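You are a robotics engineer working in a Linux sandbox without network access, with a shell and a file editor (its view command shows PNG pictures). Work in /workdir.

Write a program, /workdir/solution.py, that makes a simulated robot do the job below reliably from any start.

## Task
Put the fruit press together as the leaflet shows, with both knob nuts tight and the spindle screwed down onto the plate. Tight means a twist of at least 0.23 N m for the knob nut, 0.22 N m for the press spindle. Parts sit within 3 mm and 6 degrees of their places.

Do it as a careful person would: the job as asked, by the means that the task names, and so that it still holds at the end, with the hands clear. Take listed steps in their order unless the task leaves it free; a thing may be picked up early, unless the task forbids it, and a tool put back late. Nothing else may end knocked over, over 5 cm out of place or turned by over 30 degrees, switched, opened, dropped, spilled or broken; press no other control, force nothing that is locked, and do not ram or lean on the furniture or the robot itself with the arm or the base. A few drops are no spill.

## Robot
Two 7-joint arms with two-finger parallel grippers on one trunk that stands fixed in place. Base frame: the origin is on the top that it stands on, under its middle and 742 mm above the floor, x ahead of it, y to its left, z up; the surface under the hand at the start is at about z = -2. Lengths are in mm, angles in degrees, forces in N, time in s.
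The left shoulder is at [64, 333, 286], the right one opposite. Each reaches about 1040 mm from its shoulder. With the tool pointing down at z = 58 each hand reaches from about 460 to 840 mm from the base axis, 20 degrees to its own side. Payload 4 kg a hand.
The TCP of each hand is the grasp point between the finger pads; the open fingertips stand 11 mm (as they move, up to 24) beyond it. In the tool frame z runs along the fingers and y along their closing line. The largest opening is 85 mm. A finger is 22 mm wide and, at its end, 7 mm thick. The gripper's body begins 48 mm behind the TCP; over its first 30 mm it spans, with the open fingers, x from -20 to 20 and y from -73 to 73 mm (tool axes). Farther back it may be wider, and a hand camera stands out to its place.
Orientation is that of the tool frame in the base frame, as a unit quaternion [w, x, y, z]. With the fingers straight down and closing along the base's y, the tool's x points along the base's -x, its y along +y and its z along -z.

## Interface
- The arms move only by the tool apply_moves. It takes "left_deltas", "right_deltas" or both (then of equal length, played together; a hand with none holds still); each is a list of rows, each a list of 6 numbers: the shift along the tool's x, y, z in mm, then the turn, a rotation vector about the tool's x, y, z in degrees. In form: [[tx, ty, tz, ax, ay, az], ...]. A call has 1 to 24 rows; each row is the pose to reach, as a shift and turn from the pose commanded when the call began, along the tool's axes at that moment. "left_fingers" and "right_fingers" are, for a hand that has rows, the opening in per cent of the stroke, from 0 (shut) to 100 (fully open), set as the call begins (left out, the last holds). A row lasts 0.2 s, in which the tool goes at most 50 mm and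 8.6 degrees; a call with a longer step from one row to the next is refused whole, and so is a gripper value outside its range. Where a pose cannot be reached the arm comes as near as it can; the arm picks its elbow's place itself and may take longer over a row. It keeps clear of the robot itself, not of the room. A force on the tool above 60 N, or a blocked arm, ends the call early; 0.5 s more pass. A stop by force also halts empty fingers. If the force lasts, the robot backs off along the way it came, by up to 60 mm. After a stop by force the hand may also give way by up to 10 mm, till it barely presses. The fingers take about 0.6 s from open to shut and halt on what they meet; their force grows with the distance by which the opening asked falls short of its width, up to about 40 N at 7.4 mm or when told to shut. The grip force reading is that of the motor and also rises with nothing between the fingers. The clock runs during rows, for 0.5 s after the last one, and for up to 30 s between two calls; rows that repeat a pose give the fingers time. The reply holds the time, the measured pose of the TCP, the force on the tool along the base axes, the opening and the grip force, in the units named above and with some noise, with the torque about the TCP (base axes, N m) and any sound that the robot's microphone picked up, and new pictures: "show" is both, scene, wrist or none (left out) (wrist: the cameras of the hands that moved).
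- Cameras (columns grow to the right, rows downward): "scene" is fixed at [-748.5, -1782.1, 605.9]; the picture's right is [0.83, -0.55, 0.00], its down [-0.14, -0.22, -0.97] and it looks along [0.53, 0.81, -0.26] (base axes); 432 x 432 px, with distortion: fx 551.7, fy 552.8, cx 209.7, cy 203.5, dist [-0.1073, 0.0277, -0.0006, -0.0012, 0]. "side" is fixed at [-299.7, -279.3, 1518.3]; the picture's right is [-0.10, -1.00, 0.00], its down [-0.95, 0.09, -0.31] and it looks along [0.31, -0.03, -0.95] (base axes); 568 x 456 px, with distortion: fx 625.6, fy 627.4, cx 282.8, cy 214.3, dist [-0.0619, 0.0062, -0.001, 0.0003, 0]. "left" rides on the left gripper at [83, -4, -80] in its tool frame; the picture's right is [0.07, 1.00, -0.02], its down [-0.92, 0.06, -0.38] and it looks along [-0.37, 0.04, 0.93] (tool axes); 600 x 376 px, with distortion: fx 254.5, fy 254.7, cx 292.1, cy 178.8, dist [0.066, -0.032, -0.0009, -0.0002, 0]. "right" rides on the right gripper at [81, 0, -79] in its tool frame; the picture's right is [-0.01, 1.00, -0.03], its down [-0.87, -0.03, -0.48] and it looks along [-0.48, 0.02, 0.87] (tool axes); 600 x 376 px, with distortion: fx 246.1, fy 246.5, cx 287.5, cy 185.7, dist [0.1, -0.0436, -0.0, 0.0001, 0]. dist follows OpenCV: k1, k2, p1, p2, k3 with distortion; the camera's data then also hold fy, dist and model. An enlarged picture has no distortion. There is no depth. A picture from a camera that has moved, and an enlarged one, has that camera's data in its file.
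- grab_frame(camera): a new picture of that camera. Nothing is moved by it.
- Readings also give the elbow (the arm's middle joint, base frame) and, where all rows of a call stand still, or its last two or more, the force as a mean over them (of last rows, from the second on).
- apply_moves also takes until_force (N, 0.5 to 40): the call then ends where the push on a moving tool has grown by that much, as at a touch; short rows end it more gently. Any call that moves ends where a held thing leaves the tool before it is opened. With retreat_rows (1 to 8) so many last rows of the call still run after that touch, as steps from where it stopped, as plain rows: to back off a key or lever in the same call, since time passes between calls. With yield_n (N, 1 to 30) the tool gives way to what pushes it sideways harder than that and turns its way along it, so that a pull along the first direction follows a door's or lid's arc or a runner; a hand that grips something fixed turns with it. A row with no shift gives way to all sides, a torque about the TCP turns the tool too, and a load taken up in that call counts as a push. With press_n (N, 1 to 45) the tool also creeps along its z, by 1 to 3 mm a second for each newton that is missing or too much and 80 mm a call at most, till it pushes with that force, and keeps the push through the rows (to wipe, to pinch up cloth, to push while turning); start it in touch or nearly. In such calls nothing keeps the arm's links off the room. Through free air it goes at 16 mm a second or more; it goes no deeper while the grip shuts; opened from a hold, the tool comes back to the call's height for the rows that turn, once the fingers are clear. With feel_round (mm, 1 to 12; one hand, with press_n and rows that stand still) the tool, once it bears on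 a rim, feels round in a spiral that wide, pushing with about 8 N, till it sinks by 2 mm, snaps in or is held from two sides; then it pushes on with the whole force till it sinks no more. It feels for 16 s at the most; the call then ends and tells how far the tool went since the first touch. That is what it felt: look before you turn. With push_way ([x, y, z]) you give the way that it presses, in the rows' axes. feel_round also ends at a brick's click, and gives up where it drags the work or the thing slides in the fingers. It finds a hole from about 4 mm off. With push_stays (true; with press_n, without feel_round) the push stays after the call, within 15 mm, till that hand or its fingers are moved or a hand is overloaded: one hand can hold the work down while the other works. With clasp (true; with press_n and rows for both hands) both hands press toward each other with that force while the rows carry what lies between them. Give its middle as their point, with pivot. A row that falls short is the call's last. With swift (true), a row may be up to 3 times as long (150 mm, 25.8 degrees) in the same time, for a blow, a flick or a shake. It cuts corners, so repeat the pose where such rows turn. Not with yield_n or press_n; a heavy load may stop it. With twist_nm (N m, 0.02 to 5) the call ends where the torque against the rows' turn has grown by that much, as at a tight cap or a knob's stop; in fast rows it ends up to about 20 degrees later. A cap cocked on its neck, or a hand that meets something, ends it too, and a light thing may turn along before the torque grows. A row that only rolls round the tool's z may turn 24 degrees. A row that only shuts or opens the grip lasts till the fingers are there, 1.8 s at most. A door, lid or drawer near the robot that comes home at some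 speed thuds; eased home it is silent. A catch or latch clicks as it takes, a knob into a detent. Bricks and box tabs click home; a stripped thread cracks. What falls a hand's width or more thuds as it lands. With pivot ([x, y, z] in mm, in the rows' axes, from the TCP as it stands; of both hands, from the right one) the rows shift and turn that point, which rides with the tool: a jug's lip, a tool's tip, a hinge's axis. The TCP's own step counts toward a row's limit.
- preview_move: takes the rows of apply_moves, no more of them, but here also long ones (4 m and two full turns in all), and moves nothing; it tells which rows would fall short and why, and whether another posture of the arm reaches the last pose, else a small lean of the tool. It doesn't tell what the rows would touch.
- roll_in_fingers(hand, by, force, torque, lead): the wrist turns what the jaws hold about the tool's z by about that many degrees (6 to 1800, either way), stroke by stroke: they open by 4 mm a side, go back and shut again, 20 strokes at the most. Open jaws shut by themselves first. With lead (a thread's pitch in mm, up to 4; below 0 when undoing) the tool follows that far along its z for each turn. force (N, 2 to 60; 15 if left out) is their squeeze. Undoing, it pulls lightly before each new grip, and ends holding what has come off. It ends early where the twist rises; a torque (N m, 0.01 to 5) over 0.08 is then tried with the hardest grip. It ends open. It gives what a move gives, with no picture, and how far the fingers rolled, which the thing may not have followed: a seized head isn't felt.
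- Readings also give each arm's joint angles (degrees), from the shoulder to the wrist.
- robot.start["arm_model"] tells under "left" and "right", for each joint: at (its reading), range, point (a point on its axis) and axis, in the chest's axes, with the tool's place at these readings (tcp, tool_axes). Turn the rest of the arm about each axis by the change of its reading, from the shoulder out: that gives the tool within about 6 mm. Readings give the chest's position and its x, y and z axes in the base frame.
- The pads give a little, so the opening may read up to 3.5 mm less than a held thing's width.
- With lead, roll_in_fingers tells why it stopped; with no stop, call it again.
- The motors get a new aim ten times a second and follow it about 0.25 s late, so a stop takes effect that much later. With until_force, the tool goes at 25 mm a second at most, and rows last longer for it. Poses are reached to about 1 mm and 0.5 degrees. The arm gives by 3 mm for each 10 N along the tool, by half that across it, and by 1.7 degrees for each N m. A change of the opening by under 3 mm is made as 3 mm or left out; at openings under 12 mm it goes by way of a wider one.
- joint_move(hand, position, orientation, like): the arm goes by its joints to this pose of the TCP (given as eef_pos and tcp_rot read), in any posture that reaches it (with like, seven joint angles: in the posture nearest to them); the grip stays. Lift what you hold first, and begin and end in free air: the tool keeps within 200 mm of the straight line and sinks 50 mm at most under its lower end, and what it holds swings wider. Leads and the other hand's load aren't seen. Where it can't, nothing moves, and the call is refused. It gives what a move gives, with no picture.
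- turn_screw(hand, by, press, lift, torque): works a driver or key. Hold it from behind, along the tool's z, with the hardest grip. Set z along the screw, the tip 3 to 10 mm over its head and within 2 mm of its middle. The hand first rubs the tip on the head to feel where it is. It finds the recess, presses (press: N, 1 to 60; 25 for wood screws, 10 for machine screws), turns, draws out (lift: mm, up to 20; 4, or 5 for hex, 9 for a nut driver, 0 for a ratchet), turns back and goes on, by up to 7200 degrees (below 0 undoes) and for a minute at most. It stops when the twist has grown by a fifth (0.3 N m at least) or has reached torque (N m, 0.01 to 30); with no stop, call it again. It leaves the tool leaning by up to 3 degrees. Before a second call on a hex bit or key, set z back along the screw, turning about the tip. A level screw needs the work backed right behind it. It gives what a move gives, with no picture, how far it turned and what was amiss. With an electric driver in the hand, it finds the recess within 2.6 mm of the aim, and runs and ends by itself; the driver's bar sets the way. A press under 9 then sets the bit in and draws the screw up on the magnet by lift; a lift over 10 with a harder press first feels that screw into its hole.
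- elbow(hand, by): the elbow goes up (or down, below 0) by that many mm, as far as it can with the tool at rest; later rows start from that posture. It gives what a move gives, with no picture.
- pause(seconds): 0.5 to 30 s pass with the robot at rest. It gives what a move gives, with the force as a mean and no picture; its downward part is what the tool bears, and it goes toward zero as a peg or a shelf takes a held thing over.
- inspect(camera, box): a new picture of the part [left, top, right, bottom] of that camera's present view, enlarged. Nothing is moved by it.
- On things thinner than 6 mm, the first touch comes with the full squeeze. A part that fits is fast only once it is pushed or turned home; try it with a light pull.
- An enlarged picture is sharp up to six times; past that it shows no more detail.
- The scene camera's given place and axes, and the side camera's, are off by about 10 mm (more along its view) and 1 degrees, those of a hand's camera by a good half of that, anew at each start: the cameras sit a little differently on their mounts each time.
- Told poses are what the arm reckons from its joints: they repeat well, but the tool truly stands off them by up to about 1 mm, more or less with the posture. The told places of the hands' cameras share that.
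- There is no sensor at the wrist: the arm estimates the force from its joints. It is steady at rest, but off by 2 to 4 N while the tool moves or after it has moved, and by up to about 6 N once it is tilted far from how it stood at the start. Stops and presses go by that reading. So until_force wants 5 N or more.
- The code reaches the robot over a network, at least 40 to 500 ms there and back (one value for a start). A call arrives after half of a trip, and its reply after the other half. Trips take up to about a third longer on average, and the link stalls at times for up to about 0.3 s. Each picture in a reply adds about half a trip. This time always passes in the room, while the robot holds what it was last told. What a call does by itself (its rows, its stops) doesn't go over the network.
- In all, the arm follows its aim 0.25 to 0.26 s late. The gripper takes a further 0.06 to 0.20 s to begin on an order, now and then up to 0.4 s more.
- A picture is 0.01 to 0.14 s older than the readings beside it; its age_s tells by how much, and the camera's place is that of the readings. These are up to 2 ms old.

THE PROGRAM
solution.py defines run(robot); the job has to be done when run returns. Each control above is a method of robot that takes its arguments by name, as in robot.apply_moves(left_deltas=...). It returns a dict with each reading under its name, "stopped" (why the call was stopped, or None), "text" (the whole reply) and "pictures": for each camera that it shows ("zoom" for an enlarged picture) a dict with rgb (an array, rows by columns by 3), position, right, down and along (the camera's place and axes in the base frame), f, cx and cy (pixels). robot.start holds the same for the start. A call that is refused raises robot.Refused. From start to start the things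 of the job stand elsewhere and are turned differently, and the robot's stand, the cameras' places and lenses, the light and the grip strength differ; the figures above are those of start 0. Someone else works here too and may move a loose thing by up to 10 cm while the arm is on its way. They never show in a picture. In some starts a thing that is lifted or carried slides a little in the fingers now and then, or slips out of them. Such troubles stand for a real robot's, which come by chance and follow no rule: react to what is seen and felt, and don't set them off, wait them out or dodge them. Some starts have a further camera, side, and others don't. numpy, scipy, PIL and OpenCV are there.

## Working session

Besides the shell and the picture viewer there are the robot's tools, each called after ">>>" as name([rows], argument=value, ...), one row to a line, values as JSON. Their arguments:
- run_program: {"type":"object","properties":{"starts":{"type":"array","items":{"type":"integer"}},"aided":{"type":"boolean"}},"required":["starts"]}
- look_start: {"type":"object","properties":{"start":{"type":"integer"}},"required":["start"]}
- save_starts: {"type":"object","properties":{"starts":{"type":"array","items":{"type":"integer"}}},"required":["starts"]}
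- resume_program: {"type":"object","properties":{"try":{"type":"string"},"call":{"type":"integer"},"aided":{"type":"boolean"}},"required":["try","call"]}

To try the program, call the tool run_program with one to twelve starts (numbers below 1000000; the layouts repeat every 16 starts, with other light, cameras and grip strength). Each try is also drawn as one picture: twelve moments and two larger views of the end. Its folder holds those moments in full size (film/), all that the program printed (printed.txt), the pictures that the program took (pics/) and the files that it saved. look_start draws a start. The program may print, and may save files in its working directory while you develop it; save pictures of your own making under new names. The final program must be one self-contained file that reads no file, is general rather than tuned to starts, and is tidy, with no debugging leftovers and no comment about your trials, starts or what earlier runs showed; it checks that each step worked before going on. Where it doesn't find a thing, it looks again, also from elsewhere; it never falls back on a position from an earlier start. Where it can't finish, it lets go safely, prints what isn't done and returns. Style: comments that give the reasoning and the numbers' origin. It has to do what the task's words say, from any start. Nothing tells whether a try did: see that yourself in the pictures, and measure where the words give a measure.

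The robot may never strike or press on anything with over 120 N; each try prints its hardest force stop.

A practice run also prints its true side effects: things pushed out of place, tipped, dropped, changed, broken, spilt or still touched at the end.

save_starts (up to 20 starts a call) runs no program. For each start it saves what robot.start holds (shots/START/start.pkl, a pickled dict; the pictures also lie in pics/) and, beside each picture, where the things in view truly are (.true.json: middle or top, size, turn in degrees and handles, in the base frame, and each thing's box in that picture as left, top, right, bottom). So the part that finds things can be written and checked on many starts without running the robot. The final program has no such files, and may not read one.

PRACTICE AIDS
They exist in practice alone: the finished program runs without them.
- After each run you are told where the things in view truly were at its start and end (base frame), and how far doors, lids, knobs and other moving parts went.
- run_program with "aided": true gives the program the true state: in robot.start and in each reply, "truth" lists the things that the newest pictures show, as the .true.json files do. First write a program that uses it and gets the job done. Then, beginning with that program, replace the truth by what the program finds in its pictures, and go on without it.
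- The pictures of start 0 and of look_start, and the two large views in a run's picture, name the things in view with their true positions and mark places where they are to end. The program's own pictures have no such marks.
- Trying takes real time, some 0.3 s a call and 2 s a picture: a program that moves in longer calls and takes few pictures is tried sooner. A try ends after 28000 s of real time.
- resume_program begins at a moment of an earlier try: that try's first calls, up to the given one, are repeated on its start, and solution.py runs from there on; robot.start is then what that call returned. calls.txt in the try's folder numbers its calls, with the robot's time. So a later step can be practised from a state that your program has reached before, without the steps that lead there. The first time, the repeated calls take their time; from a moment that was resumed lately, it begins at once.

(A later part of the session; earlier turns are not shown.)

```bash
cd /workdir && cat src/40_search.py src/50_hand.py src/60_things.py
```

```text
# ------------------------------------------------------------------------------ searching

class Chart:
    """Several views laid onto level planes. Edges that lie in a plane add up there, while
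    those above or below it fall on a different cell in each view and fade."""

    CELL = 2.0  # mm; about one pixel of a camera half a metre up

    def __init__(self, views, low, high):
        self.low = np.array(low[:2], float)
        self.size = tuple(fft.next_fast_len(int(n)) for n in (np.array(high[:2]) - self.low) / self.CELL)
        self.sheets, self.layers = [], {}
        for view in views:
            lens = np.array([[view.f[0], 0, view.centre[0]], [0, view.f[1], view.centre[1]], [0, 0, 1]])
            columns, rows = np.meshgrid(*map(np.arange, view.size))
            rays = unit(np.dstack([columns, rows, np.ones_like(rows)]) @ np.linalg.inv(lens).T)
            clear = cv2.erode(cv2.undistort(1 - view.fingers(), lens, view.dist), np.ones((7, 7)), borderValue=0)
            # A view counts by its pixels per square millimetre of the plane.
            weight = clear * np.maximum(-rays @ view.eye.R[2], 0) ** 3 * (view.f[0] / view.eye.p[2]) ** 2
            rgb = cv2.undistort(view.rgb, lens, view.dist).astype(np.float32)
            self.sheets.append((lens @ view.eye.R.T, view.eye.p, rgb, weight.astype(np.float32)))

    def points(self, z):
        columns, rows = np.meshgrid(*map(np.arange, self.size))
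        return np.dstack([columns, rows, 0 * rows]) * self.CELL + np.r_[self.low, z]

    def steps(self, z, cue):
        """For each view, its steps in the plane z (complex, at most 1 long) and their weight."""
        for camera, eye, rgb, weight in self.sheets:
            plane = camera @ np.c_[self.CELL * np.eye(3)[:, :2], np.r_[self.low, z] - eye]
            shade, weight = (cv2.warpPerspective(sheet, plane, self.size, flags=cv2.INTER_LINEAR | cv2.WARP_INVERSE_MAP)
                             for sheet in (rgb @ np.float32(cue), weight))
            step = cv2.Sobel(shade, -1, 1, 0, scale=0.25) + 1j * cv2.Sobel(shade, -1, 0, 1, scale=0.25)
            yield step / (np.abs(step) + 12), weight  # 12 grey levels count half

    def layer(self, z, cue):
        """The spectrum of all views' mean step."""
        if (z, cue) not in self.layers:
            total, weights = 0, 0.05
            for step, weight in self.steps(z, cue):
                total, weights = total + step * weight, weights + weight
            self.layers[z, cue] = fft.fft2(gaussian_filter(total / weights, 1.0))
        return self.layers[z, cue]

    def seek(self, outline, foot, scale, yaws, count=1, where=None):
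        """The `count` best places of an upright outline, as (score, pose), best first.

        `where` tells for an array of points whether it may stand there."""
        outline = outline[outline[:, 6:].any(1)]
        kinds, kind = np.unique(outline[:, [2, 6, 7, 8]], axis=0, return_inverse=True)
        best, best_yaw = np.full(self.size[::-1], -1.0), np.zeros(self.size[::-1])
        for yaw in yaws:
            turned, spectrum = moved(outline, upright((0, 0, 0), yaw), scale), 0
            for number, (z, *cue) in enumerate(kinds):
                samples = turned[kind.ravel() == number]
                stamp = np.zeros(best.shape, np.complex64)
                column, row = np.round(samples[:, :2] / self.CELL).astype(int).T
                np.add.at(stamp, (row, column), 1j * (samples[:, 3] + 1j * samples[:, 4]))
                spectrum = spectrum + self.layer(foot + scale * z, tuple(cue)) * fft.fft2(stamp).conj()
            score = fft.ifft2(spectrum).real / len(outline)
            best_yaw[score > best] = yaw
            best = np.maximum(best, score)
        found, points = [], self.points(foot)
        if where:
            best[~where(points)] = -1
        for _ in range(count):
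            _, score, _, cell = cv2.minMaxLoc(best)
            found.append((score, upright(points[cell[::-1]], best_yaw[cell[::-1]])))
            cv2.circle(best, cell, 15, -1, -1)
        return found


# ------------------------------------------------------------------------------ the hand

STROKE = 85.0


def hand_axes(yaw, tilt=0.0):
    """Fingers down and the camera on the side `yaw`; a tilt above zero raises the camera.

    The tilt is about the closing line, so the pads stay parallel to upright faces."""
    return turn(z=yaw) @ np.diag([1.0, -1.0, -1.0]) @ turn(y=tilt)


def fingertip(opening):
    """How far the tips stand beyond the TCP: an arc through the stated 11 and 24 mm."""
    return np.sqrt(57.5 ** 2 - (opening / 2 - 5.7) ** 2) - 33.1


def beads(a, b, radius, xs=(0,)):
    """Overlapping spheres (x, y, z, radius) from a to b, repeated at each offset in xs."""
    count = 2 + int(np.linalg.norm(np.subtract(b, a)) / (1.3 * radius))
    return [(p[0] + x, p[1], p[2], radius) for p in np.linspace(a, b, count) for x in xs]


@lru_cache(maxsize=None)
def finger_spheres(opening):
    """The fingers in the tool's frame, as one hand's camera shows those of the other."""
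    y, z = opening / 2, fingertip(opening)
    finger = np.array(beads((0, y + 3.7, z - 3.5), (0, y + 3.7, z - 35), 3.9, (-7.3, 0, 7.3))  # pad
                      + beads((0, y + 9, z - 11), (0, y + 9, z - 35), 5, (-3, 3))  # its backing
                      + beads((0, y + 7.5, z - 44), (0, 13, -78), 6.5, (-13, 0, 13))  # inner link
                      + beads((0, y + 14, z - 46), (0, y + 25, z - 51), 6.5, (-7, 7))  # knuckle
                      + beads((0, y + 25, z - 51), (0, 56 + y / 7, -64 - y / 2), 8, (-3, 3)))  # outer link
    return np.vstack([finger, finger * (1, -1, 1, 1)])


PALM = np.array(beads((0, -22, -70), (0, 22, -70), 21) + beads((0, -22, -90), (0, 22, -90), 21)
                + beads((0, 0, -130), (0, 0, -310), 45)  # coupling and wrist
                + beads((80, -6, -98), (80, 6, -98), 19) + beads((52, -4, -112), (52, 4, -112), 13)  # camera
                + beads((-42, -6, -97), (-42, 6, -97), 14)  # the box opposite it
                + beads((55, -18, -178), (55, 18, -178), 28))  # the housing above it


def fingertip_offset(views):
    """By how much the open fingertips seem out of place, in the tool's frame.

    Far landmarks fix a camera's axes well, but its place only to a millimetre or two."""
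    y, z = STROKE / 2 + 0.15, fingertip(STROKE)
    edges = np.array([[(-11, y, z - 30), (-11, y, z - 10)], [(-3, y, z), (9, y, z)],
                      [(11, y + 0.5, z), (11, y + 6.5, z)], [(11, y + 7.5, z - 2), (11, y + 7.5, z - 11)]])
    outline = np.vstack([line(b, a, DARK, 1) for a, b in edges] + [line(a, b, DARK, 1) for a, b in edges * (1, -1, 1)])
    return settle(lambda x, view: moved(outline, view.tool @ Pose(x)), views, (2, 2, 2), 4)[0]


# ------------------------------------------------------------------------------ the things
# All sizes were measured on the kit with the hand cameras. The whole kit is larger or smaller
# by one common factor, `scale`. A thing's frame lies in the middle of its foot.

Grip = namedtuple("Grip", "pose width opening cost")


def box(x, y, length, width, bottom, top):
    return x, y, length / 2, width / 2, 0, bottom, top


def drum(x, y, radius, bottom, top):
    return x, y, 0, 0, radius, bottom, top


class Thing:
    """Something on the table. `blocks` enclose it; `pattern` is its outline from far above."""

    name, blocks, pattern = "", (), None
    symmetry = 1  # how many turns about its axis look alike; 0 for a round thing
    sag = 0.3  # by how many degrees it may droop across the pads
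    rise = 25  # by how much it must be lifted to come free of its place

    def __init__(self, pose, scale=1.0):
        self.pose, self.scale = pose, scale

    def outline(self, eye):
        """What an eye at this point of the thing's own frame sees of it."""
        return self.pattern

    def at(self, x=0.0, y=0.0, z=0.0, yaw=0.0):
        return self.pose @ upright(self.scale * np.array([x, y, z]), yaw)

    @property
    def height(self):
        return self.scale * max(block[6] for block in self.blocks)

    @property
    def radius(self):
        return self.scale * max(np.hypot(abs(x) + a, abs(y) + b) + r for x, y, a, b, r, _, _ in self.blocks)

    def distance(self, points, solid_below=True):
        """From points to its surface. To a hand that comes from above, all under it is solid."""
        blocks = np.array(self.blocks, float)
        p = self.pose.inverse()(points)[..., None, :] / self.scale
        off = np.abs(p[..., :2] - blocks[:, :2]) - blocks[:, 2:4]
        side = np.linalg.norm(np.maximum(off, 0), axis=-1) + np.minimum(off.max(-1), 0) - blocks[:, 4]
        under = -np.inf if solid_below else blocks[:, 5] - p[..., 2]
        return self.scale * np.maximum(np.maximum(side, under), p[..., 2] - blocks[:, 6]).min(-1)

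    def rims(self):
        """Points round the upper and lower edges of its blocks, in its own frame."""
        around = np.array([heading(a)[:2] for a in np.arange(0, 360, 22.5)])
        square = around / np.abs(around).max(1, keepdims=True)
        return self.scale * np.array([(*p, z) for x, y, a, b, r, bottom, top in self.blocks
                                      for p in (x, y) + square * (a, b) + around * r for z in (bottom, top)])

    def pinch(self, tip, yaw, tilt, width, spare, cost=0.0):
        """A grip on `width` with the middle of the fingertips at `tip`, from `spare` mm wider."""
        axes, width = hand_axes(yaw, tilt), width * self.scale
        return Grip(Pose(self.scale * np.array(tip) - fingertip(width) * axes[:, 2], axes),
                    width, width + spare, cost + abs(tilt) / 12)


def slanted(depth, yaw, tilt):
    """The way from a point between the pads to the fingertips `depth` beyond it."""
    return depth * hand_axes(yaw, tilt)[:, 2]


class Press(Thing):
    """The base with its pan and posts; x points from the spout to the notch in the rim."""

    name = "press base"
    BOARD, FLOOR, RIM, SHOULDER, STUD = 20.7, 26, 45.1, 166, 201  # heights
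    POSTS = (-103.4, 103.4)
    blocks = [box(7, 0, 193, 250, 0, BOARD), drum(0, 0, 80, 0, FLOOR), box(-95, 0, 34, 24, 0, 40),
              *[drum(0, y, r, 0, top) for y in POSTS for r, top in ((14, 29), (8, 166), (4, 201))]]
    board = np.vstack([rectangle((7, 0, BOARD), 193, 249.7, WARM, step=6),
                       *[arc((7.4 + x, y, 21.2), 5.5, -WARM, count=8) for x in (-81, 81) for y in (-108.7, 108.7)]])
    pattern = np.vstack([board, arc(RIM * UP, 79.8, -WARM, count=80), rectangle((-92, 0, 29), 25, 16, -WARM),
                         *[arc((0, y, z), r, RED, count=12) for y in POSTS for z, r in ((29, 14), (166, 8))]])

    def outline(self, eye):
        parts = [self.board, arc(self.RIM * UP, 79.75, ANY, 90, 140), arc(self.RIM * UP, 79.75, ANY, -90, 140)]
        for y in self.POSTS:
            parts += [rod((0, y, 40), (0, y, 161), 7.9, eye, RED, 5), rod((0, y, 174), (0, y, 198), 3.9, eye, ANY)]
        return np.vstack(parts)


class Stud(Thing):
    """The threaded end of a post; its frame lies in the middle of its top face."""

    name, symmetry = "post's stud", 0
    blocks = [drum(0, 0, 4, -10, 0)]

    def outline(self, eye):
        return np.vstack([arc(0 * UP, 3.0, ANY, count=24), rod(-9 * UP, -2 * UP, 4.0, eye, ANY, 1)])


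class Ring(Thing):
    """The stave ring; x points to its blue tab."""

    name = "stave ring"
    TOP, SLOTS = 23, 52
    blocks = [drum(0, 0, 74, 0, TOP), box(85, 0, 22, 22, 15, TOP)]
    face = np.vstack([arc(TOP * UP, 74, BRIGHT, 180, 335, 60),
                      arc(TOP * UP, 41, DARK, 0, 140, 15), arc(TOP * UP, 41, DARK, 180, 140, 15),
                      line((8, -35, TOP), (8, 35, TOP), BRIGHT), line((-8, 35, TOP), (-8, -35, TOP), BRIGHT),
                      *[rectangle(52 * heading(a) + 23 * UP, 9.9, 25.3, DARK, a, 4) for a in range(0, 360, 45)]])
    pattern = np.vstack([face, rectangle((85, 0, TOP), 22, 22, -WARM, step=1.5)])

    def outline(self, eye):
        return self.face

    def grips(self):
        """By the bar across its middle. The bar runs from post to post, and so the hand must
        lean or stand off the middle for its camera to pass."""
        return [self.pinch(slanted(9, yaw, tilt) + (0, y, 16), yaw, tilt, 16, 10, abs(y) / 20)
                for yaw in (90, -90) for tilt in range(-20, 26, 5) for y in (0, -6, 6, -12, 12)]


def stave_section(thickness, z):
    """Flat on the inside, and outside an arc round the basket's middle."""
    bow = [(thickness - 4.5 - 2.5 * (y / 17) ** 2, y, z) for y in (-17, -8.5, 0, 8.5, 17)]
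    return np.array([(-4.5, -17, z), *bow, (-4.5, 17, z)])


class Stave(Thing):
    """A stave; x points to its curved outer side, and its frame lies under the tenon."""

    name, rise = "stave", 30
    TENON, SHOULDER, TOP = 18, 83, 118
    blocks = [box(0, 0, 9, 24, 0, TENON), box(3.3, 0, 15.6, 34, TENON, SHOULDER), box(1, 0, 11, 34, SHOULDER, TOP)]
    pattern = polygon(stave_section(6.5, TOP), WARM)

    def outline(self, eye):
        body = [stave_section(*level) for level in ((15.6, 18), (15.6, 83), (11, 83), (11, 108), (6.5, 118))]
        tenon = np.array([(-4.5, -12, 0), (4.5, -12, 0), (4.5, 12, 0), (-4.5, 12, 0)])
        tip = solid([tenon, tenon + UP], eye, WARM)
        return np.vstack([solid(body, eye, WARM, 1.5), tip[tip[:, 2] == 0]])

    def grips(self):
        """By the faces of its upper end, or, where no neighbour is in the way, by its edges."""
        return [self.pinch(slanted(12, yaw, tilt) + (1, 0, 103), yaw, tilt, width, 10, cost)
                for yaw, width, cost in ((90, 11, 0), (-90, 11, 0), (0, 34, 0.5), (180, 34, 0.5))
                for tilt in range(-40, 41, 8)]


class Rack(Thing):
    name, symmetry = "stave rack", 2
    SEATS = [(27.7 * side, y, 4, 90 - 90 * side) for side in (-1, 1) for y in (-75, -25, 25, 75)]
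    blocks = [box(0, 0, 100, 210, 0, 22)]
    pattern = np.vstack([rectangle(22 * UP, 100, 210, DARK, step=5),
                         *[moved(Stave.pattern, upright(seat[:3], seat[3])) for seat in SEATS]])


class Hoop(Thing):
    name, symmetry, sag = "iron hoop", 0, 3.0
    INNER, OUTER, TOP, BEVEL = 59.0, 62.15, 22.2, 1.5
    blocks = [drum(0, 0, OUTER, 0, TOP)]
    # From afar and aslant, the thin wall looks like a band some 10 mm wide.
    pattern = np.vstack([arc(11 * UP, 66, DARK, count=60), arc(11 * UP, 55.5, BRIGHT, count=60)])

    def distance(self, points, solid_below=True):
        inside = self.scale * self.INNER - np.linalg.norm(self.pose.inverse()(points)[..., :2], axis=-1)
        return np.maximum(super().distance(points, solid_below), inside)

    def outline(self, eye):
        near, away = bearing(eye), np.hypot(eye[0], eye[1])
        outer, inner = (2 * np.degrees(np.arccos(min(0.99, r / max(away, 1)))) for r in (self.OUTER, self.INNER))
        return np.vstack([arc(z * UP, r, cue, middle, 0.92 * span, int(span / 5)) for z, r, cue, middle, span in (
            (0, self.OUTER, DARK, near, outer), (self.TOP, self.OUTER, DARK, near + 180, 360 - outer),
            (self.TOP - self.BEVEL, self.INNER, BRIGHT, near, inner),
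            (self.BEVEL, self.INNER, BRIGHT, near + 180, 360 - inner))])

    def grips(self):
        """By the upper 9 mm of its wall, so that the rest can pass over the staves' bevels."""
        return [self.pinch(60.65 * heading(a) + 13 * UP, a + side, tilt, 3, 16, abs(tilt) / 5)
                for a in range(0, 360, 20) for side in (90, -90) for tilt in (0, -12, 12)]


class Plate(Thing):
    name, symmetry = "pressing plate", 0
    TOP = 103
    blocks = [drum(0, 0, 44, 0, 14), drum(0, 0, 13, 14, TOP)]
    pattern = np.vstack([arc(14 * UP, 44, WARM, count=50), arc(TOP * UP, 13, YELLOW, count=30)])

    def outline(self, eye):
        return np.vstack([arc(13.5 * UP, 43.8, ANY, count=50), arc(102.5 * UP, 13, ANY),
                          rod(30 * UP, 98 * UP, 13, eye, ANY)])

    def grips(self):
        return [self.pinch(slanted(11, yaw, tilt) + 91 * UP, yaw, tilt, 26, 14)
                for yaw in range(0, 360, 20) for tilt in range(-30, 31, 10)]


class Beam(Thing):
    name, symmetry = "cross beam", 2
    TOP, BUSH = 24, 32
    blocks = [box(0, 0, 36, 244, 0, TOP), drum(0, 0, 14, TOP, BUSH)]
    pattern = np.vstack([rectangle(TOP * UP, 36, 244, RED, step=5), arc(BUSH * UP, 14, YELLOW, count=20)])

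    def outline(self, eye):
        return np.vstack([rectangle(self.TOP * UP, 35.6, 243.6, ANY, step=4), arc(self.BUSH * UP, 14.1, ANY),
                          arc(self.BUSH * UP, 9.6, ANY, count=24),
                          *[arc((0, y, self.TOP), 4.65, ANY, count=16) for y in Press.POSTS]])

    def grips(self):
        return [self.pinch(slanted(8, yaw, tilt) + (0, y, 14), yaw, tilt, 36, 14, abs(y) / 20)
                for yaw in (90, -90) for tilt in range(-30, 31, 10) for y in (0, -30, 30, -55, 55)]


class Nut(Thing):
    name, symmetry = "knob nut", 0
    TOP = 18
    blocks = [drum(0, 0, 17, 0, TOP)]
    pattern = np.vstack([arc(14 * UP, 16.5, DARK, count=30), arc(TOP * UP, 9, WARM, count=30)])

    def outline(self, eye):
        return np.vstack([arc(self.TOP * UP, 9.05, BRIGHT + WARM / 2), arc(self.TOP * UP, 4.26, ANY, count=18)])

    def grips(self):
        return [self.pinch(slanted(6, yaw, tilt) + (10 + abs(tilt) / 7) * UP, yaw, tilt, 33, 14)
                for yaw in range(0, 360, 20) for tilt in range(-40, 51, 10)]


class Spindle(Thing):
    """The press spindle; x runs along its handle."""

    name, symmetry, rise = "press spindle", 2, 48
    HANDLE, TOP = 84, 96
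    blocks = [drum(0, 0, 7, 0, 72), drum(0, 0, 12, 72, TOP), box(0, 0, 110, 16, 76, 92)]
    pattern = np.vstack([rectangle((34, 0, 86), 42, 16, YELLOW), rectangle((-34, 0, 86), 42, 16, YELLOW),
                         arc(TOP * UP, 12, -WARM, count=30)])

    def outline(self, eye):
        """Hub and handle only; the handle hides the shaft from a hand that holds it."""
        parts = [arc(self.TOP * UP, 11.25, ANY)]
        for side in (-1, 1):
            parts += [rod((24 * side, 0, self.HANDLE), (50 * side, 0, self.HANDLE), 8, eye, ANY, 2),
                      moved(arc(0 * UP, 7, ANY, 180 * (side * eye[0] < 0), 120, 10),
                            Pose((54.5 * side, 0, self.HANDLE), turn(y=90)))]
        return np.vstack(parts)

    def grips(self):
        """By the hub, with the handle passing between the pads."""
        return [self.pinch(73 * UP, yaw, 0, 24, 14) for yaw in (0, 180)]


class Block(Thing):
    """The block in which the spindle stands, its tip 6 above the table."""

    name, symmetry = "spindle's block", 4
    blocks = [box(0, 0, 80, 80, 0, 42)]
    pattern = np.vstack([rectangle(42 * UP, 80, 80, WARM, step=5), arc(102 * UP, 12, -WARM, count=30)])


class Leaflet(Thing):
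    """The leaflet's stand, a tent whose front rises from x = -100 to the ridge at x = 0."""

    name = "leaflet"
    blocks = [box(0, 0, 215 * (1 - z / 290), 460, 0, z + 32) for z in range(0, 280, 32)]
    pattern = np.vstack([line((-100, 215, 0), (-100, -215, 0), BRIGHT, 6),
                         *[line((x + 12 * g, 218 * g, 2.76 * (x + 100)), (x - 12 * g, 218 * g, 2.76 * (x + 100)), BRIGHT, 2)
                           for x in (-88, -64, -40) for g in (-1, 1)]])


class Pole(Thing):
    """The robot's camera pole with its foot and bracket; it leans backward."""

    blocks = [drum(0, 0, 60, 0, 20), drum(0, 0, 48, 0, 80), box(-20, 0, 170, 60, 0, 135), box(-120, 0, 260, 50, 0, 1500)]


class Column(Thing):
    """An arm's foot, up to its shoulder."""

    blocks = [box(0, 0, 106, 106, 0, 10), drum(0, 0, 50, 0, 340)]


class ParkedArm(Thing):
    blocks = [drum(0, 0, 65, 0, 1500)]
```

```bash
cd /workdir && cat src/70_arm.py src/80_bench.py
```

```text
# ------------------------------------------------------------------------------ the arms

class Arm:
    """One arm, always used with its elbow up, in the plane of shoulder and wrist."""

    UPPER, FORE, HAND = 420.8, 314.3, 309.5  # between the joints' points in arm_model

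    def __init__(self, robot, name):
        self.robot, self.name, self.side = robot, name, 1 if name == "left" else -1
        self.foot = np.array(robot.start["arm_model"][name]["point"][0]) * (1, 1, 0)
        self.shoulder = self.foot + 286 * UP
        self.mount, self.parked = Pose(), False
        self.load = self.hold = None  # what it carries, and where that sits in the tool's frame
        self.read(robot.start)
        self.aim = self.pose  # rows count from the pose last commanded
        self.first = View(robot.start["pictures"][name], self.mount, self.pose)

    def read(self, reply):
        w, x, y, z = reply[self.name + "_tcp_rot"]
        self.pose = Pose(reply[self.name + "_eef_pos"], Rotation.from_quat([x, y, z, w]).as_matrix())
        self.opening = reply[self.name + "_opening"]
        self.angles = np.array(reply[self.name + "_joint angles"])
        self.force, self.torque = np.array(reply[self.name + "_ft_force"]), np.array(reply[self.name + "_torque"])
        if self.load:
            self.load.pose = self.pose @ self.hold

    # Kinematics. The right arm is the left one's mirror image.

    def joints(self, pose):
        """The joint angles for a pose, or None where the arm is too short."""
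        wrist = pose.p - self.HAND * pose.R[:, 2] - self.shoulder
        bend = (wrist @ wrist - self.UPPER ** 2 - self.FORE ** 2) / (2 * self.UPPER * self.FORE)
        if abs(bend) > 1:
            return None
        bend = np.arccos(bend)
        lift = np.arctan2(np.hypot(wrist[0], wrist[1]), wrist[2]) - np.arctan2(
            self.FORE * np.sin(bend), self.UPPER + self.FORE * np.cos(bend))
        rest = (turn(z=bearing(wrist)) @ turn(y=np.degrees(lift + bend))).T @ pose.R
        angles = np.degrees([-np.arctan2(wrist[1], wrist[0]), lift, 0, bend, np.arctan2(rest[1, 2], rest[0, 2]),
                             np.arccos(np.clip(rest[2, 2], -1, 1)), np.arctan2(-rest[2, 1], rest[2, 0])])
        angles[::2] *= self.side
        return angles

    def links(self, angles):
        """The elbow, the wrist and the tool's pose at these joint angles."""
        swing, twist, roll, spin = angles[::2] * self.side
        upper = turn(z=-swing) @ turn(y=angles[1])
        fore = upper @ turn(z=twist) @ turn(y=angles[3])
        tool = fore @ turn(z=roll) @ turn(y=angles[5]) @ turn(z=spin + 180)
        elbow = self.shoulder + self.UPPER * upper[:, 2]
        wrist = elbow + self.FORE * fore[:, 2]
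        return elbow, wrist, Pose(wrist + self.HAND * tool[:, 2], tool)

    def strain(self, pose):
        """Grows toward the joints' ends and toward a straight elbow or wrist; infinite there."""
        q = self.joints(pose)
        if q is None:
            return np.inf
        room = np.array([150 - abs(q[0]), q[3] - 14, 144 - q[3], 115 - abs(q[4]), q[5] - 8, 115 - q[5], 170 - abs(q[6])])
        return np.inf if room.min() <= 0 else (12 / (room + 3)).sum()

    def spheres(self, pose, opening):
        """Hand and forearm at a pose, as centres and radii."""
        elbow, wrist, _ = self.links(self.joints(pose))
        hand, forearm = np.vstack([finger_spheres(round(opening)), PALM]), np.array(beads(wrist, elbow, 50))
        return np.vstack([pose(hand[:, :3]), forearm[:, :3]]), np.r_[hand[:, 3], forearm[:, 3]]

    # Moves

    def rows(self, poses):
        """Poses as rows from the aim; their turns run on smoothly past half a turn."""
        rows, last = [], np.zeros(3)
        for pose in poses:
            step = self.aim.inverse() @ pose
            vector = turn_vector(step.R)
            last = min((vector + whole * unit(vector) for whole in (0, -360, 360)), key=lambda v: np.linalg.norm(v - last))
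            rows.append(np.r_[step.p, last].tolist())
        return rows

    def way(self, goal, step=45.0, start=None):
        """A straight way in steps that keep under the rows' limits."""
        start = start or self.aim
        change = start.inverse() @ goal
        vector = turn_vector(change.R)
        rolls = np.abs(np.r_[change.p, vector[:2]]).max() < 1e-6
        count = 1 + int(max(np.linalg.norm(change.p) / step, np.linalg.norm(vector) / (23 if rolls else 8)))
        return [start @ Pose(change.p * share, turn(*vector * share)) for share in np.arange(1, count + 1) / count]

    def follow(self, poses, opening=None, **options):
        """Plays poses as rows. Returns why the robot stopped early, or None."""
        if opening is not None:
            options[self.name + "_fingers"] = float(np.clip(100 * opening / STROKE, 0, 100))
        for first in range(0, len(poses), 24):
            part = poses[first:first + 24]
            reply = self.robot.apply_moves(**{self.name + "_deltas": self.rows(part)}, **options)
            self.read(reply)
            self.aim = self.pose if reply["stopped"] or "press_n" in options else part[-1]
            if reply["stopped"]:
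                return reply["stopped"]
        return None

    def go(self, goal, step=45.0, **options):
        """A straight move through free air."""
        stopped = self.follow(self.way(goal, step) + [goal], **options)
        if not stopped and np.linalg.norm(self.pose.p - goal.p) > 2.5:
            self.aim = self.pose  # a stop or a press has left the robot's aim off its pose
            stopped = self.follow(self.way(goal, step) + [goal], **options)
        if stopped or np.linalg.norm(self.pose.p - goal.p) > 4:
            self.aim = self.pose
            raise Trouble(f"the {self.name} hand did not arrive ({stopped or 'out of reach'})")

    def trim(self, goal, within=0.4):
        """Takes out what friction in the joints has left of the way to a goal. Tiny moves
        stick, but coming down again from a little higher repeats the same error."""
        for _ in range(5):
            miss = goal.p - self.pose.p
            if np.linalg.norm(miss[:2]) < within:
                break
            aim = Pose(self.aim.p + 0.75 * miss, goal.R)
            self.follow([aim.raised(z) for z in (5, 8, 5.3, 2.7, 0, 0)])

    def set_fingers(self, opening):
        self.follow([self.aim] * 4, opening)

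    def swing(self, goal):
        """Moves joint by joint, which unlike rows doesn't let the elbow drift aside."""
        x, y, z, w = Rotation.from_matrix(goal.R).as_quat()
        reply = self.robot.joint_move(hand=self.name, position=goal.p.tolist(), orientation=[w, x, y, z],
                                      like=self.joints(goal).tolist())
        self.read(reply)
        self.aim = self.pose if reply["stopped"] else goal
        if reply["stopped"]:
            raise Trouble(f"the {self.name} arm was stopped ({reply['stopped']})")

    def station(self, azimuth, spin=0.0, reach=312.0, z=400.0, tilt=0.0):
        """A lookout high over the table. At 312 mm the upper arm stands upright."""
        return Pose(self.foot + reach * heading(azimuth) + z * UP, hand_axes(azimuth + spin, tilt))

    def park(self):
        """Stands up like a candle, which leaves the whole table to the other arm."""
        if not self.parked:
            self.swing(self.links(np.array([0, 0, 0, 20.0, 0, 30, 0]))[2])
            self.parked = True

    def unpark(self):
        if self.parked:
            self.swing(self.station(0))
            self.parked = False

    # Pictures

    def calibrate(self, views):
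        """Finds how the camera truly sits on the hand, and corrects the views."""
        def adopt(mount):
            self.mount = mount
            for view in views + [self.first]:
                view.eye = view.told @ mount
        adopt(calibrate(views)[0])
        adopt(self.mount.shifted(-self.first.told.R.T @ self.first.tool.R @ fingertip_offset(views)))

    def look(self):
        return View(self.robot.grab_frame(camera=self.name)["pictures"][self.name], self.mount, self.pose)

    def zoom(self, points, margin):
        """An enlarged picture of points and `margin` mm around them."""
        around = np.vstack([points + margin * heading(a) for a in range(0, 360, 45)])
        pixels = self.first.project((self.first.tool @ self.pose.inverse())(around))
        low = np.clip(pixels.min(0), 0, self.first.size - 50)
        high = np.clip(pixels.max(0), low + 50, self.first.size)
        reply = self.robot.inspect(camera=self.name, box=np.r_[low, high].tolist())
        return View(reply["pictures"]["zoom"], self.mount, self.pose)


def look_from(stations):
    """Moves arms together, each to its pose in `stations`, and returns a view from each."""
    ways = {arm: arm.way(pose) for arm, pose in stations.items()}
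    count = max(map(len, ways.values())) + 2  # the picture may be older than the readings
    rows = {arm.name + "_deltas": arm.rows(way + way[-1:] * (count - len(way))) for arm, way in ways.items()}
    reply = next(iter(stations)).robot.apply_moves(show="wrist", **rows)
    for arm, pose in stations.items():
        arm.read(reply)
        arm.aim = arm.pose if reply["stopped"] else pose
    return {arm: View(reply["pictures"][arm.name], arm.mount, arm.pose) for arm in stations}


# ------------------------------------------------------------------------------ the bench

class Bench:
    """What stands where, how to see it, and how to get a hand there."""

    def __init__(self, robot):
        self.robot = robot
        self.arms = [Arm(robot, "left"), Arm(robot, "right")]
        self.things = [Pole(Pose())]
        self.table, self.scale = 0.0, 1.0

    # Finding things

    def sweep(self, azimuths, spins, nod=True):
        """Views all round from one lookout for each arm. Nodding gives them other slants."""
        turning = {arm: -arm.side if arm.angles[6] > 0 else arm.side for arm in azimuths}
        for arm, azimuth in azimuths.items():
            arm.swing(arm.station(azimuth, spins[0] * turning[arm]))
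        shots = []
        for spin in spins:
            for shape in ((), (380, 400, -20), (240, 370, 25), ()) if nod and spin == 0 else ((),):
                shots.append(look_from({arm: arm.station(azimuth, spin * turning[arm], *shape)
                                        for arm, azimuth in azimuths.items()}))
        return shots

    def survey(self):
        """Looks over the table, calibrates both cameras and finds the scale and the press."""
        left, right = self.arms
        look_from({arm: arm.aim.raised(max(0, 330 - arm.pose.p[2])) for arm in self.arms})
        spins = (140, 70, 0, -70, -140)
        shots = self.sweep({right: 0, left: -55}, spins) + self.sweep({left: 0, right: 55}, spins)
        for arm in self.arms:
            arm.calibrate([shot[arm] for shot in shots])
        views = [view for shot in shots for view in shot.values()]
        press = Press(Chart(views, (0, -650), (750, 650)).seek(Press.pattern, -4, 0.96, range(0, 360, 3))[0][1], 0.96)
        # The arm next to the press does most of the work, and the kit lies all round it.
        self.arms.sort(key=lambda arm: np.linalg.norm(press.pose.p - arm.foot))
        main, helper = self.arms
        helper.swing(helper.station(0, -helper.side * helper.angles[6]))
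        helper.park()
        views += [shot[main] for shot in self.sweep({main: 55 * main.side}, (100, 0, -100), nod=False)]
        self.chart = Chart(views, (-160, -950), (900, 950))
        self.gauge(views)
        self.press = self.find(Press)

    def gauge(self, views):
        """The table's height and the kit's scale, from the white ring, which shows best."""
        disc = np.vstack([arc(0 * UP, 74, BRIGHT, count=80), arc(0 * UP, 41, DARK, count=50)])
        _, top, scale = max(((*self.chart.seek(disc, z, scale, [0])[0], scale) for z in np.arange(9.0, 36, 4)
                             for scale in np.arange(0.88, 1.09, 0.025)), key=lambda found: found[0])
        _, pose = self.chart.seek(Ring.pattern, top.p[2] - Ring.TOP * scale, scale, range(0, 360, 6))[0]
        near = sorted((view for view in views if view.contains(view.project(pose.p), 20)),
                      key=lambda view: np.linalg.norm(view.eye.p - pose.p))[:14]
        x, _ = settle(lambda x, view: moved(Ring.face, pose @ upright(x[:3], x[3]), scale + x[4]),
                      near, (3, 3, 3, 3, 0.02), 8, 0.6)
        self.table, self.scale = pose.p[2] + x[2], scale + x[4]

    def find(self, kind, where=None, lift=0.0):
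        """Adds the best match of a kind in the survey that stands clear of all found so far."""
        def free(points):
            allowed = where(points) if where else True
            for thing in self.things:
                allowed = allowed & (np.linalg.norm((points - thing.pose.p)[..., :2], axis=-1) > (0 if lift else 28))
            return allowed
        yaws = np.arange(0, 360 / kind.symmetry, 3) if kind.symmetry else [0]
        _, pose = self.chart.seek(kind.pattern, self.table + lift * self.scale, self.scale, yaws, 1, free)[0]
        self.things.append(kind(pose, self.scale))
        return self.things[-1]

    def find_leaflet(self):
        """It stands behind the press and faces it, and it has a size of its own."""
        def behind(points):
            p = self.press.pose.inverse()(points)
            return (np.abs(p[..., 0] - 300) < 110) & (np.abs(p[..., 1]) < 250)
        yaws = self.press.pose.yaw + np.arange(-24, 25, 2)
        _, pose, size = max(((*self.chart.seek(Leaflet.pattern, self.table, size, yaws, 1, behind)[0], size)
                             for size in (0.94, 0.98, 1.02)), key=lambda found: found[0])
        self.things.append(Leaflet(pose, size))

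    def visible(self, arm, view, thing):
        """The samples of a thing's outline that neither the fingers nor other things hide."""
        eye = view.eye.p
        outline = moved(thing.outline(thing.pose.inverse()(eye) / thing.scale), thing.pose, thing.scale)
        sight, spheres = outline[:, :3] - eye, finger_spheres(round(arm.opening))
        centres = view.tool(spheres[:, :3]) - eye
        share = np.clip(sight @ centres.T / (sight ** 2).sum(1, keepdims=True), 0, 1)
        shown = (np.linalg.norm(share[..., None] * sight[:, None] - centres, axis=-1) > spheres[:, 3]).all(1)
        along = outline[:, None, :3] - unit(sight)[:, None] * np.arange(4, 170, 4)[:, None]
        for other in self.things:
            if other is not thing and other.distance(thing.pose.p) < 200:
                hit = (other.distance(along, solid_below=False) < -0.5) & (along[..., 2] < eye[2])
                shown &= ~hit.any(1)
        return outline[shown & view.contains(view.project(outline[:, :3]), 4)]

    def measure(self, arm, thing, spread, reach, frame=None, view=None):
        """Fits a thing's outline to a close picture, with leeway `spread` (mm and degrees)
        along and about the axes of `frame`. Returns its pose and the share of it that is seen."""
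        frame = frame or thing.pose
        view = view or arm.zoom(thing.pose(thing.rims()), reach + 3)
        outline = self.visible(arm, view, thing)
        if len(outline) < 15:
            return thing.pose, 0.0

        def change(x):
            return frame @ Pose(x[:3], turn(*x[3:])) @ frame.inverse()
        x, (support,) = settle(lambda x, _: moved(outline, change(x)), [view], spread, reach)
        return change(x) @ thing.pose, weakest(view, moved(outline, change(x)), support)

    def confirm(self, arm, thing, reach=3.0, view=None):
        """Updates a standing thing's pose from a close picture; False if it isn't there."""
        spread = (reach / 2, reach / 2, 0.5, 0, 0, reach / 2 if thing.symmetry else 0)
        pose, seen = self.measure(arm, thing, spread, reach, view=view)
        if seen > 0.4:
            thing.pose = pose
        return seen > 0.4

    def confirm_hold(self, arm):
        """Updates where the load sits in the fingers, which leave it free only in their own plane."""
        pads = arm.pose @ Pose((0, 0, fingertip(arm.opening) - 10))
        pose, seen = self.measure(arm, arm.load, (1.5, 1, 1, arm.load.sag, 1.5, 0.5), 4, pads)
        if seen < 0.35:
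            raise Trouble(f"the {arm.load.name} isn't seen in the fingers")
        arm.hold, arm.load.pose = arm.pose.inverse() @ pose, pose

    # Keeping clear

    def obstacles(self, arm, *without):
        robot = [(Column if other is arm else ParkedArm)(Pose(other.foot)) for other in self.arms]
        return [thing for thing in self.things if thing is not arm.load and thing not in without] + robot

    def gaps(self, arm, pose, opening, obstacles):
        """How far hand, forearm and load would be from each obstacle, and last from the table."""
        centres, radii = arm.spheres(pose, opening)
        if arm.load:
            rims = (pose @ arm.hold)(arm.load.rims())
            centres, radii = np.vstack([centres, rims]), np.r_[radii, np.zeros(len(rims))]
        low = centres[:, 2] - radii
        gaps = []
        for thing in obstacles:
            near = (low < thing.pose.p[2] + thing.height + 40) & (
                np.linalg.norm((centres - thing.pose.p)[:, :2], axis=1) < radii + thing.radius + 40)
            gaps.append((thing.distance(centres[near]) - radii[near]).min() if near.any() else 40)
        return np.minimum(gaps + [low.min() - self.table], 40)

    def effort(self, arm, pose, opening, rise, obstacles):
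        """How awkward it is to come down on a pose from `rise` above; infinite if impossible."""
        strain = max(arm.strain(pose), arm.strain(pose.raised(rise)))
        if strain == np.inf:
            return strain
        gaps = self.gaps(arm, pose, opening, obstacles)
        return np.inf if gaps.min() < 1 else strain + (20 / gaps[:-1] - 0.5).sum()

    def travel(self, arm, goal, opening=None):
        """Up, across and down to a goal in free air, on the lowest way that stays clear."""
        for other in self.arms:
            if other is not arm and not other.parked:
                self.travel(other, other.station(0))
                other.park()
        arm.unpark()
        obstacles = self.obstacles(arm)

        def lifted(pose, height, pull):
            """The pose at that height, drawn toward the lookout circle till the arm can hold it."""
            home = arm.station(bearing(pose.p - arm.foot), z=pose.p[2]).p - pose.p
            for share in np.linspace(pull, 1, 20):
                higher = pose.shifted(share * home).raised(max(0, height - pose.p[2]))
                if arm.strain(higher) < max(2.5, arm.strain(pose) + 0.1):
                    break
            return higher

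        def room(poses):
            if any(arm.joints(pose) is None for pose in poses):
                return -np.inf
            return min(self.gaps(arm, pose, arm.opening, obstacles).min() for pose in poses)

        # 170 mm passes over the crate, the funnel and whatever else isn't charted.
        hang = arm.pose.p[2] - arm.load.pose.p[2] if arm.load else 24
        enough, best = min(30, room([arm.aim, goal]) - 1), None
        for pull, extra in product((0, 0.5, 1), range(0, 181, 45)):
            first, last = (lifted(pose, self.table + 170 + hang + extra, pull) for pose in (arm.aim, goal))
            if room([first, last]) == -np.inf:
                continue
            a, b = arm.joints(first) + arm.angles - arm.joints(arm.aim), arm.joints(last)
            across = [arm.links(q)[2] for q in np.linspace(a, b, 2 + int(np.abs((b - a) * (3, 3, 3, 3, 1, 1, 1)).max() / 9))]
            gap = room(arm.way(first, 25) + across + arm.way(goal, 25, last))
            if best is None or gap > best[0] + 2:
                best = gap, first, last
            if gap >= enough:
                break
        if best is None or best[0] < min(0, enough):
            raise Trouble(f"the {arm.name} hand has no clear way")
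        _, first, last = best
        if np.linalg.norm(first.p - arm.aim.p) > 1:
            arm.go(first)
        arm.swing(last)
        arm.go(goal, opening=opening)
```

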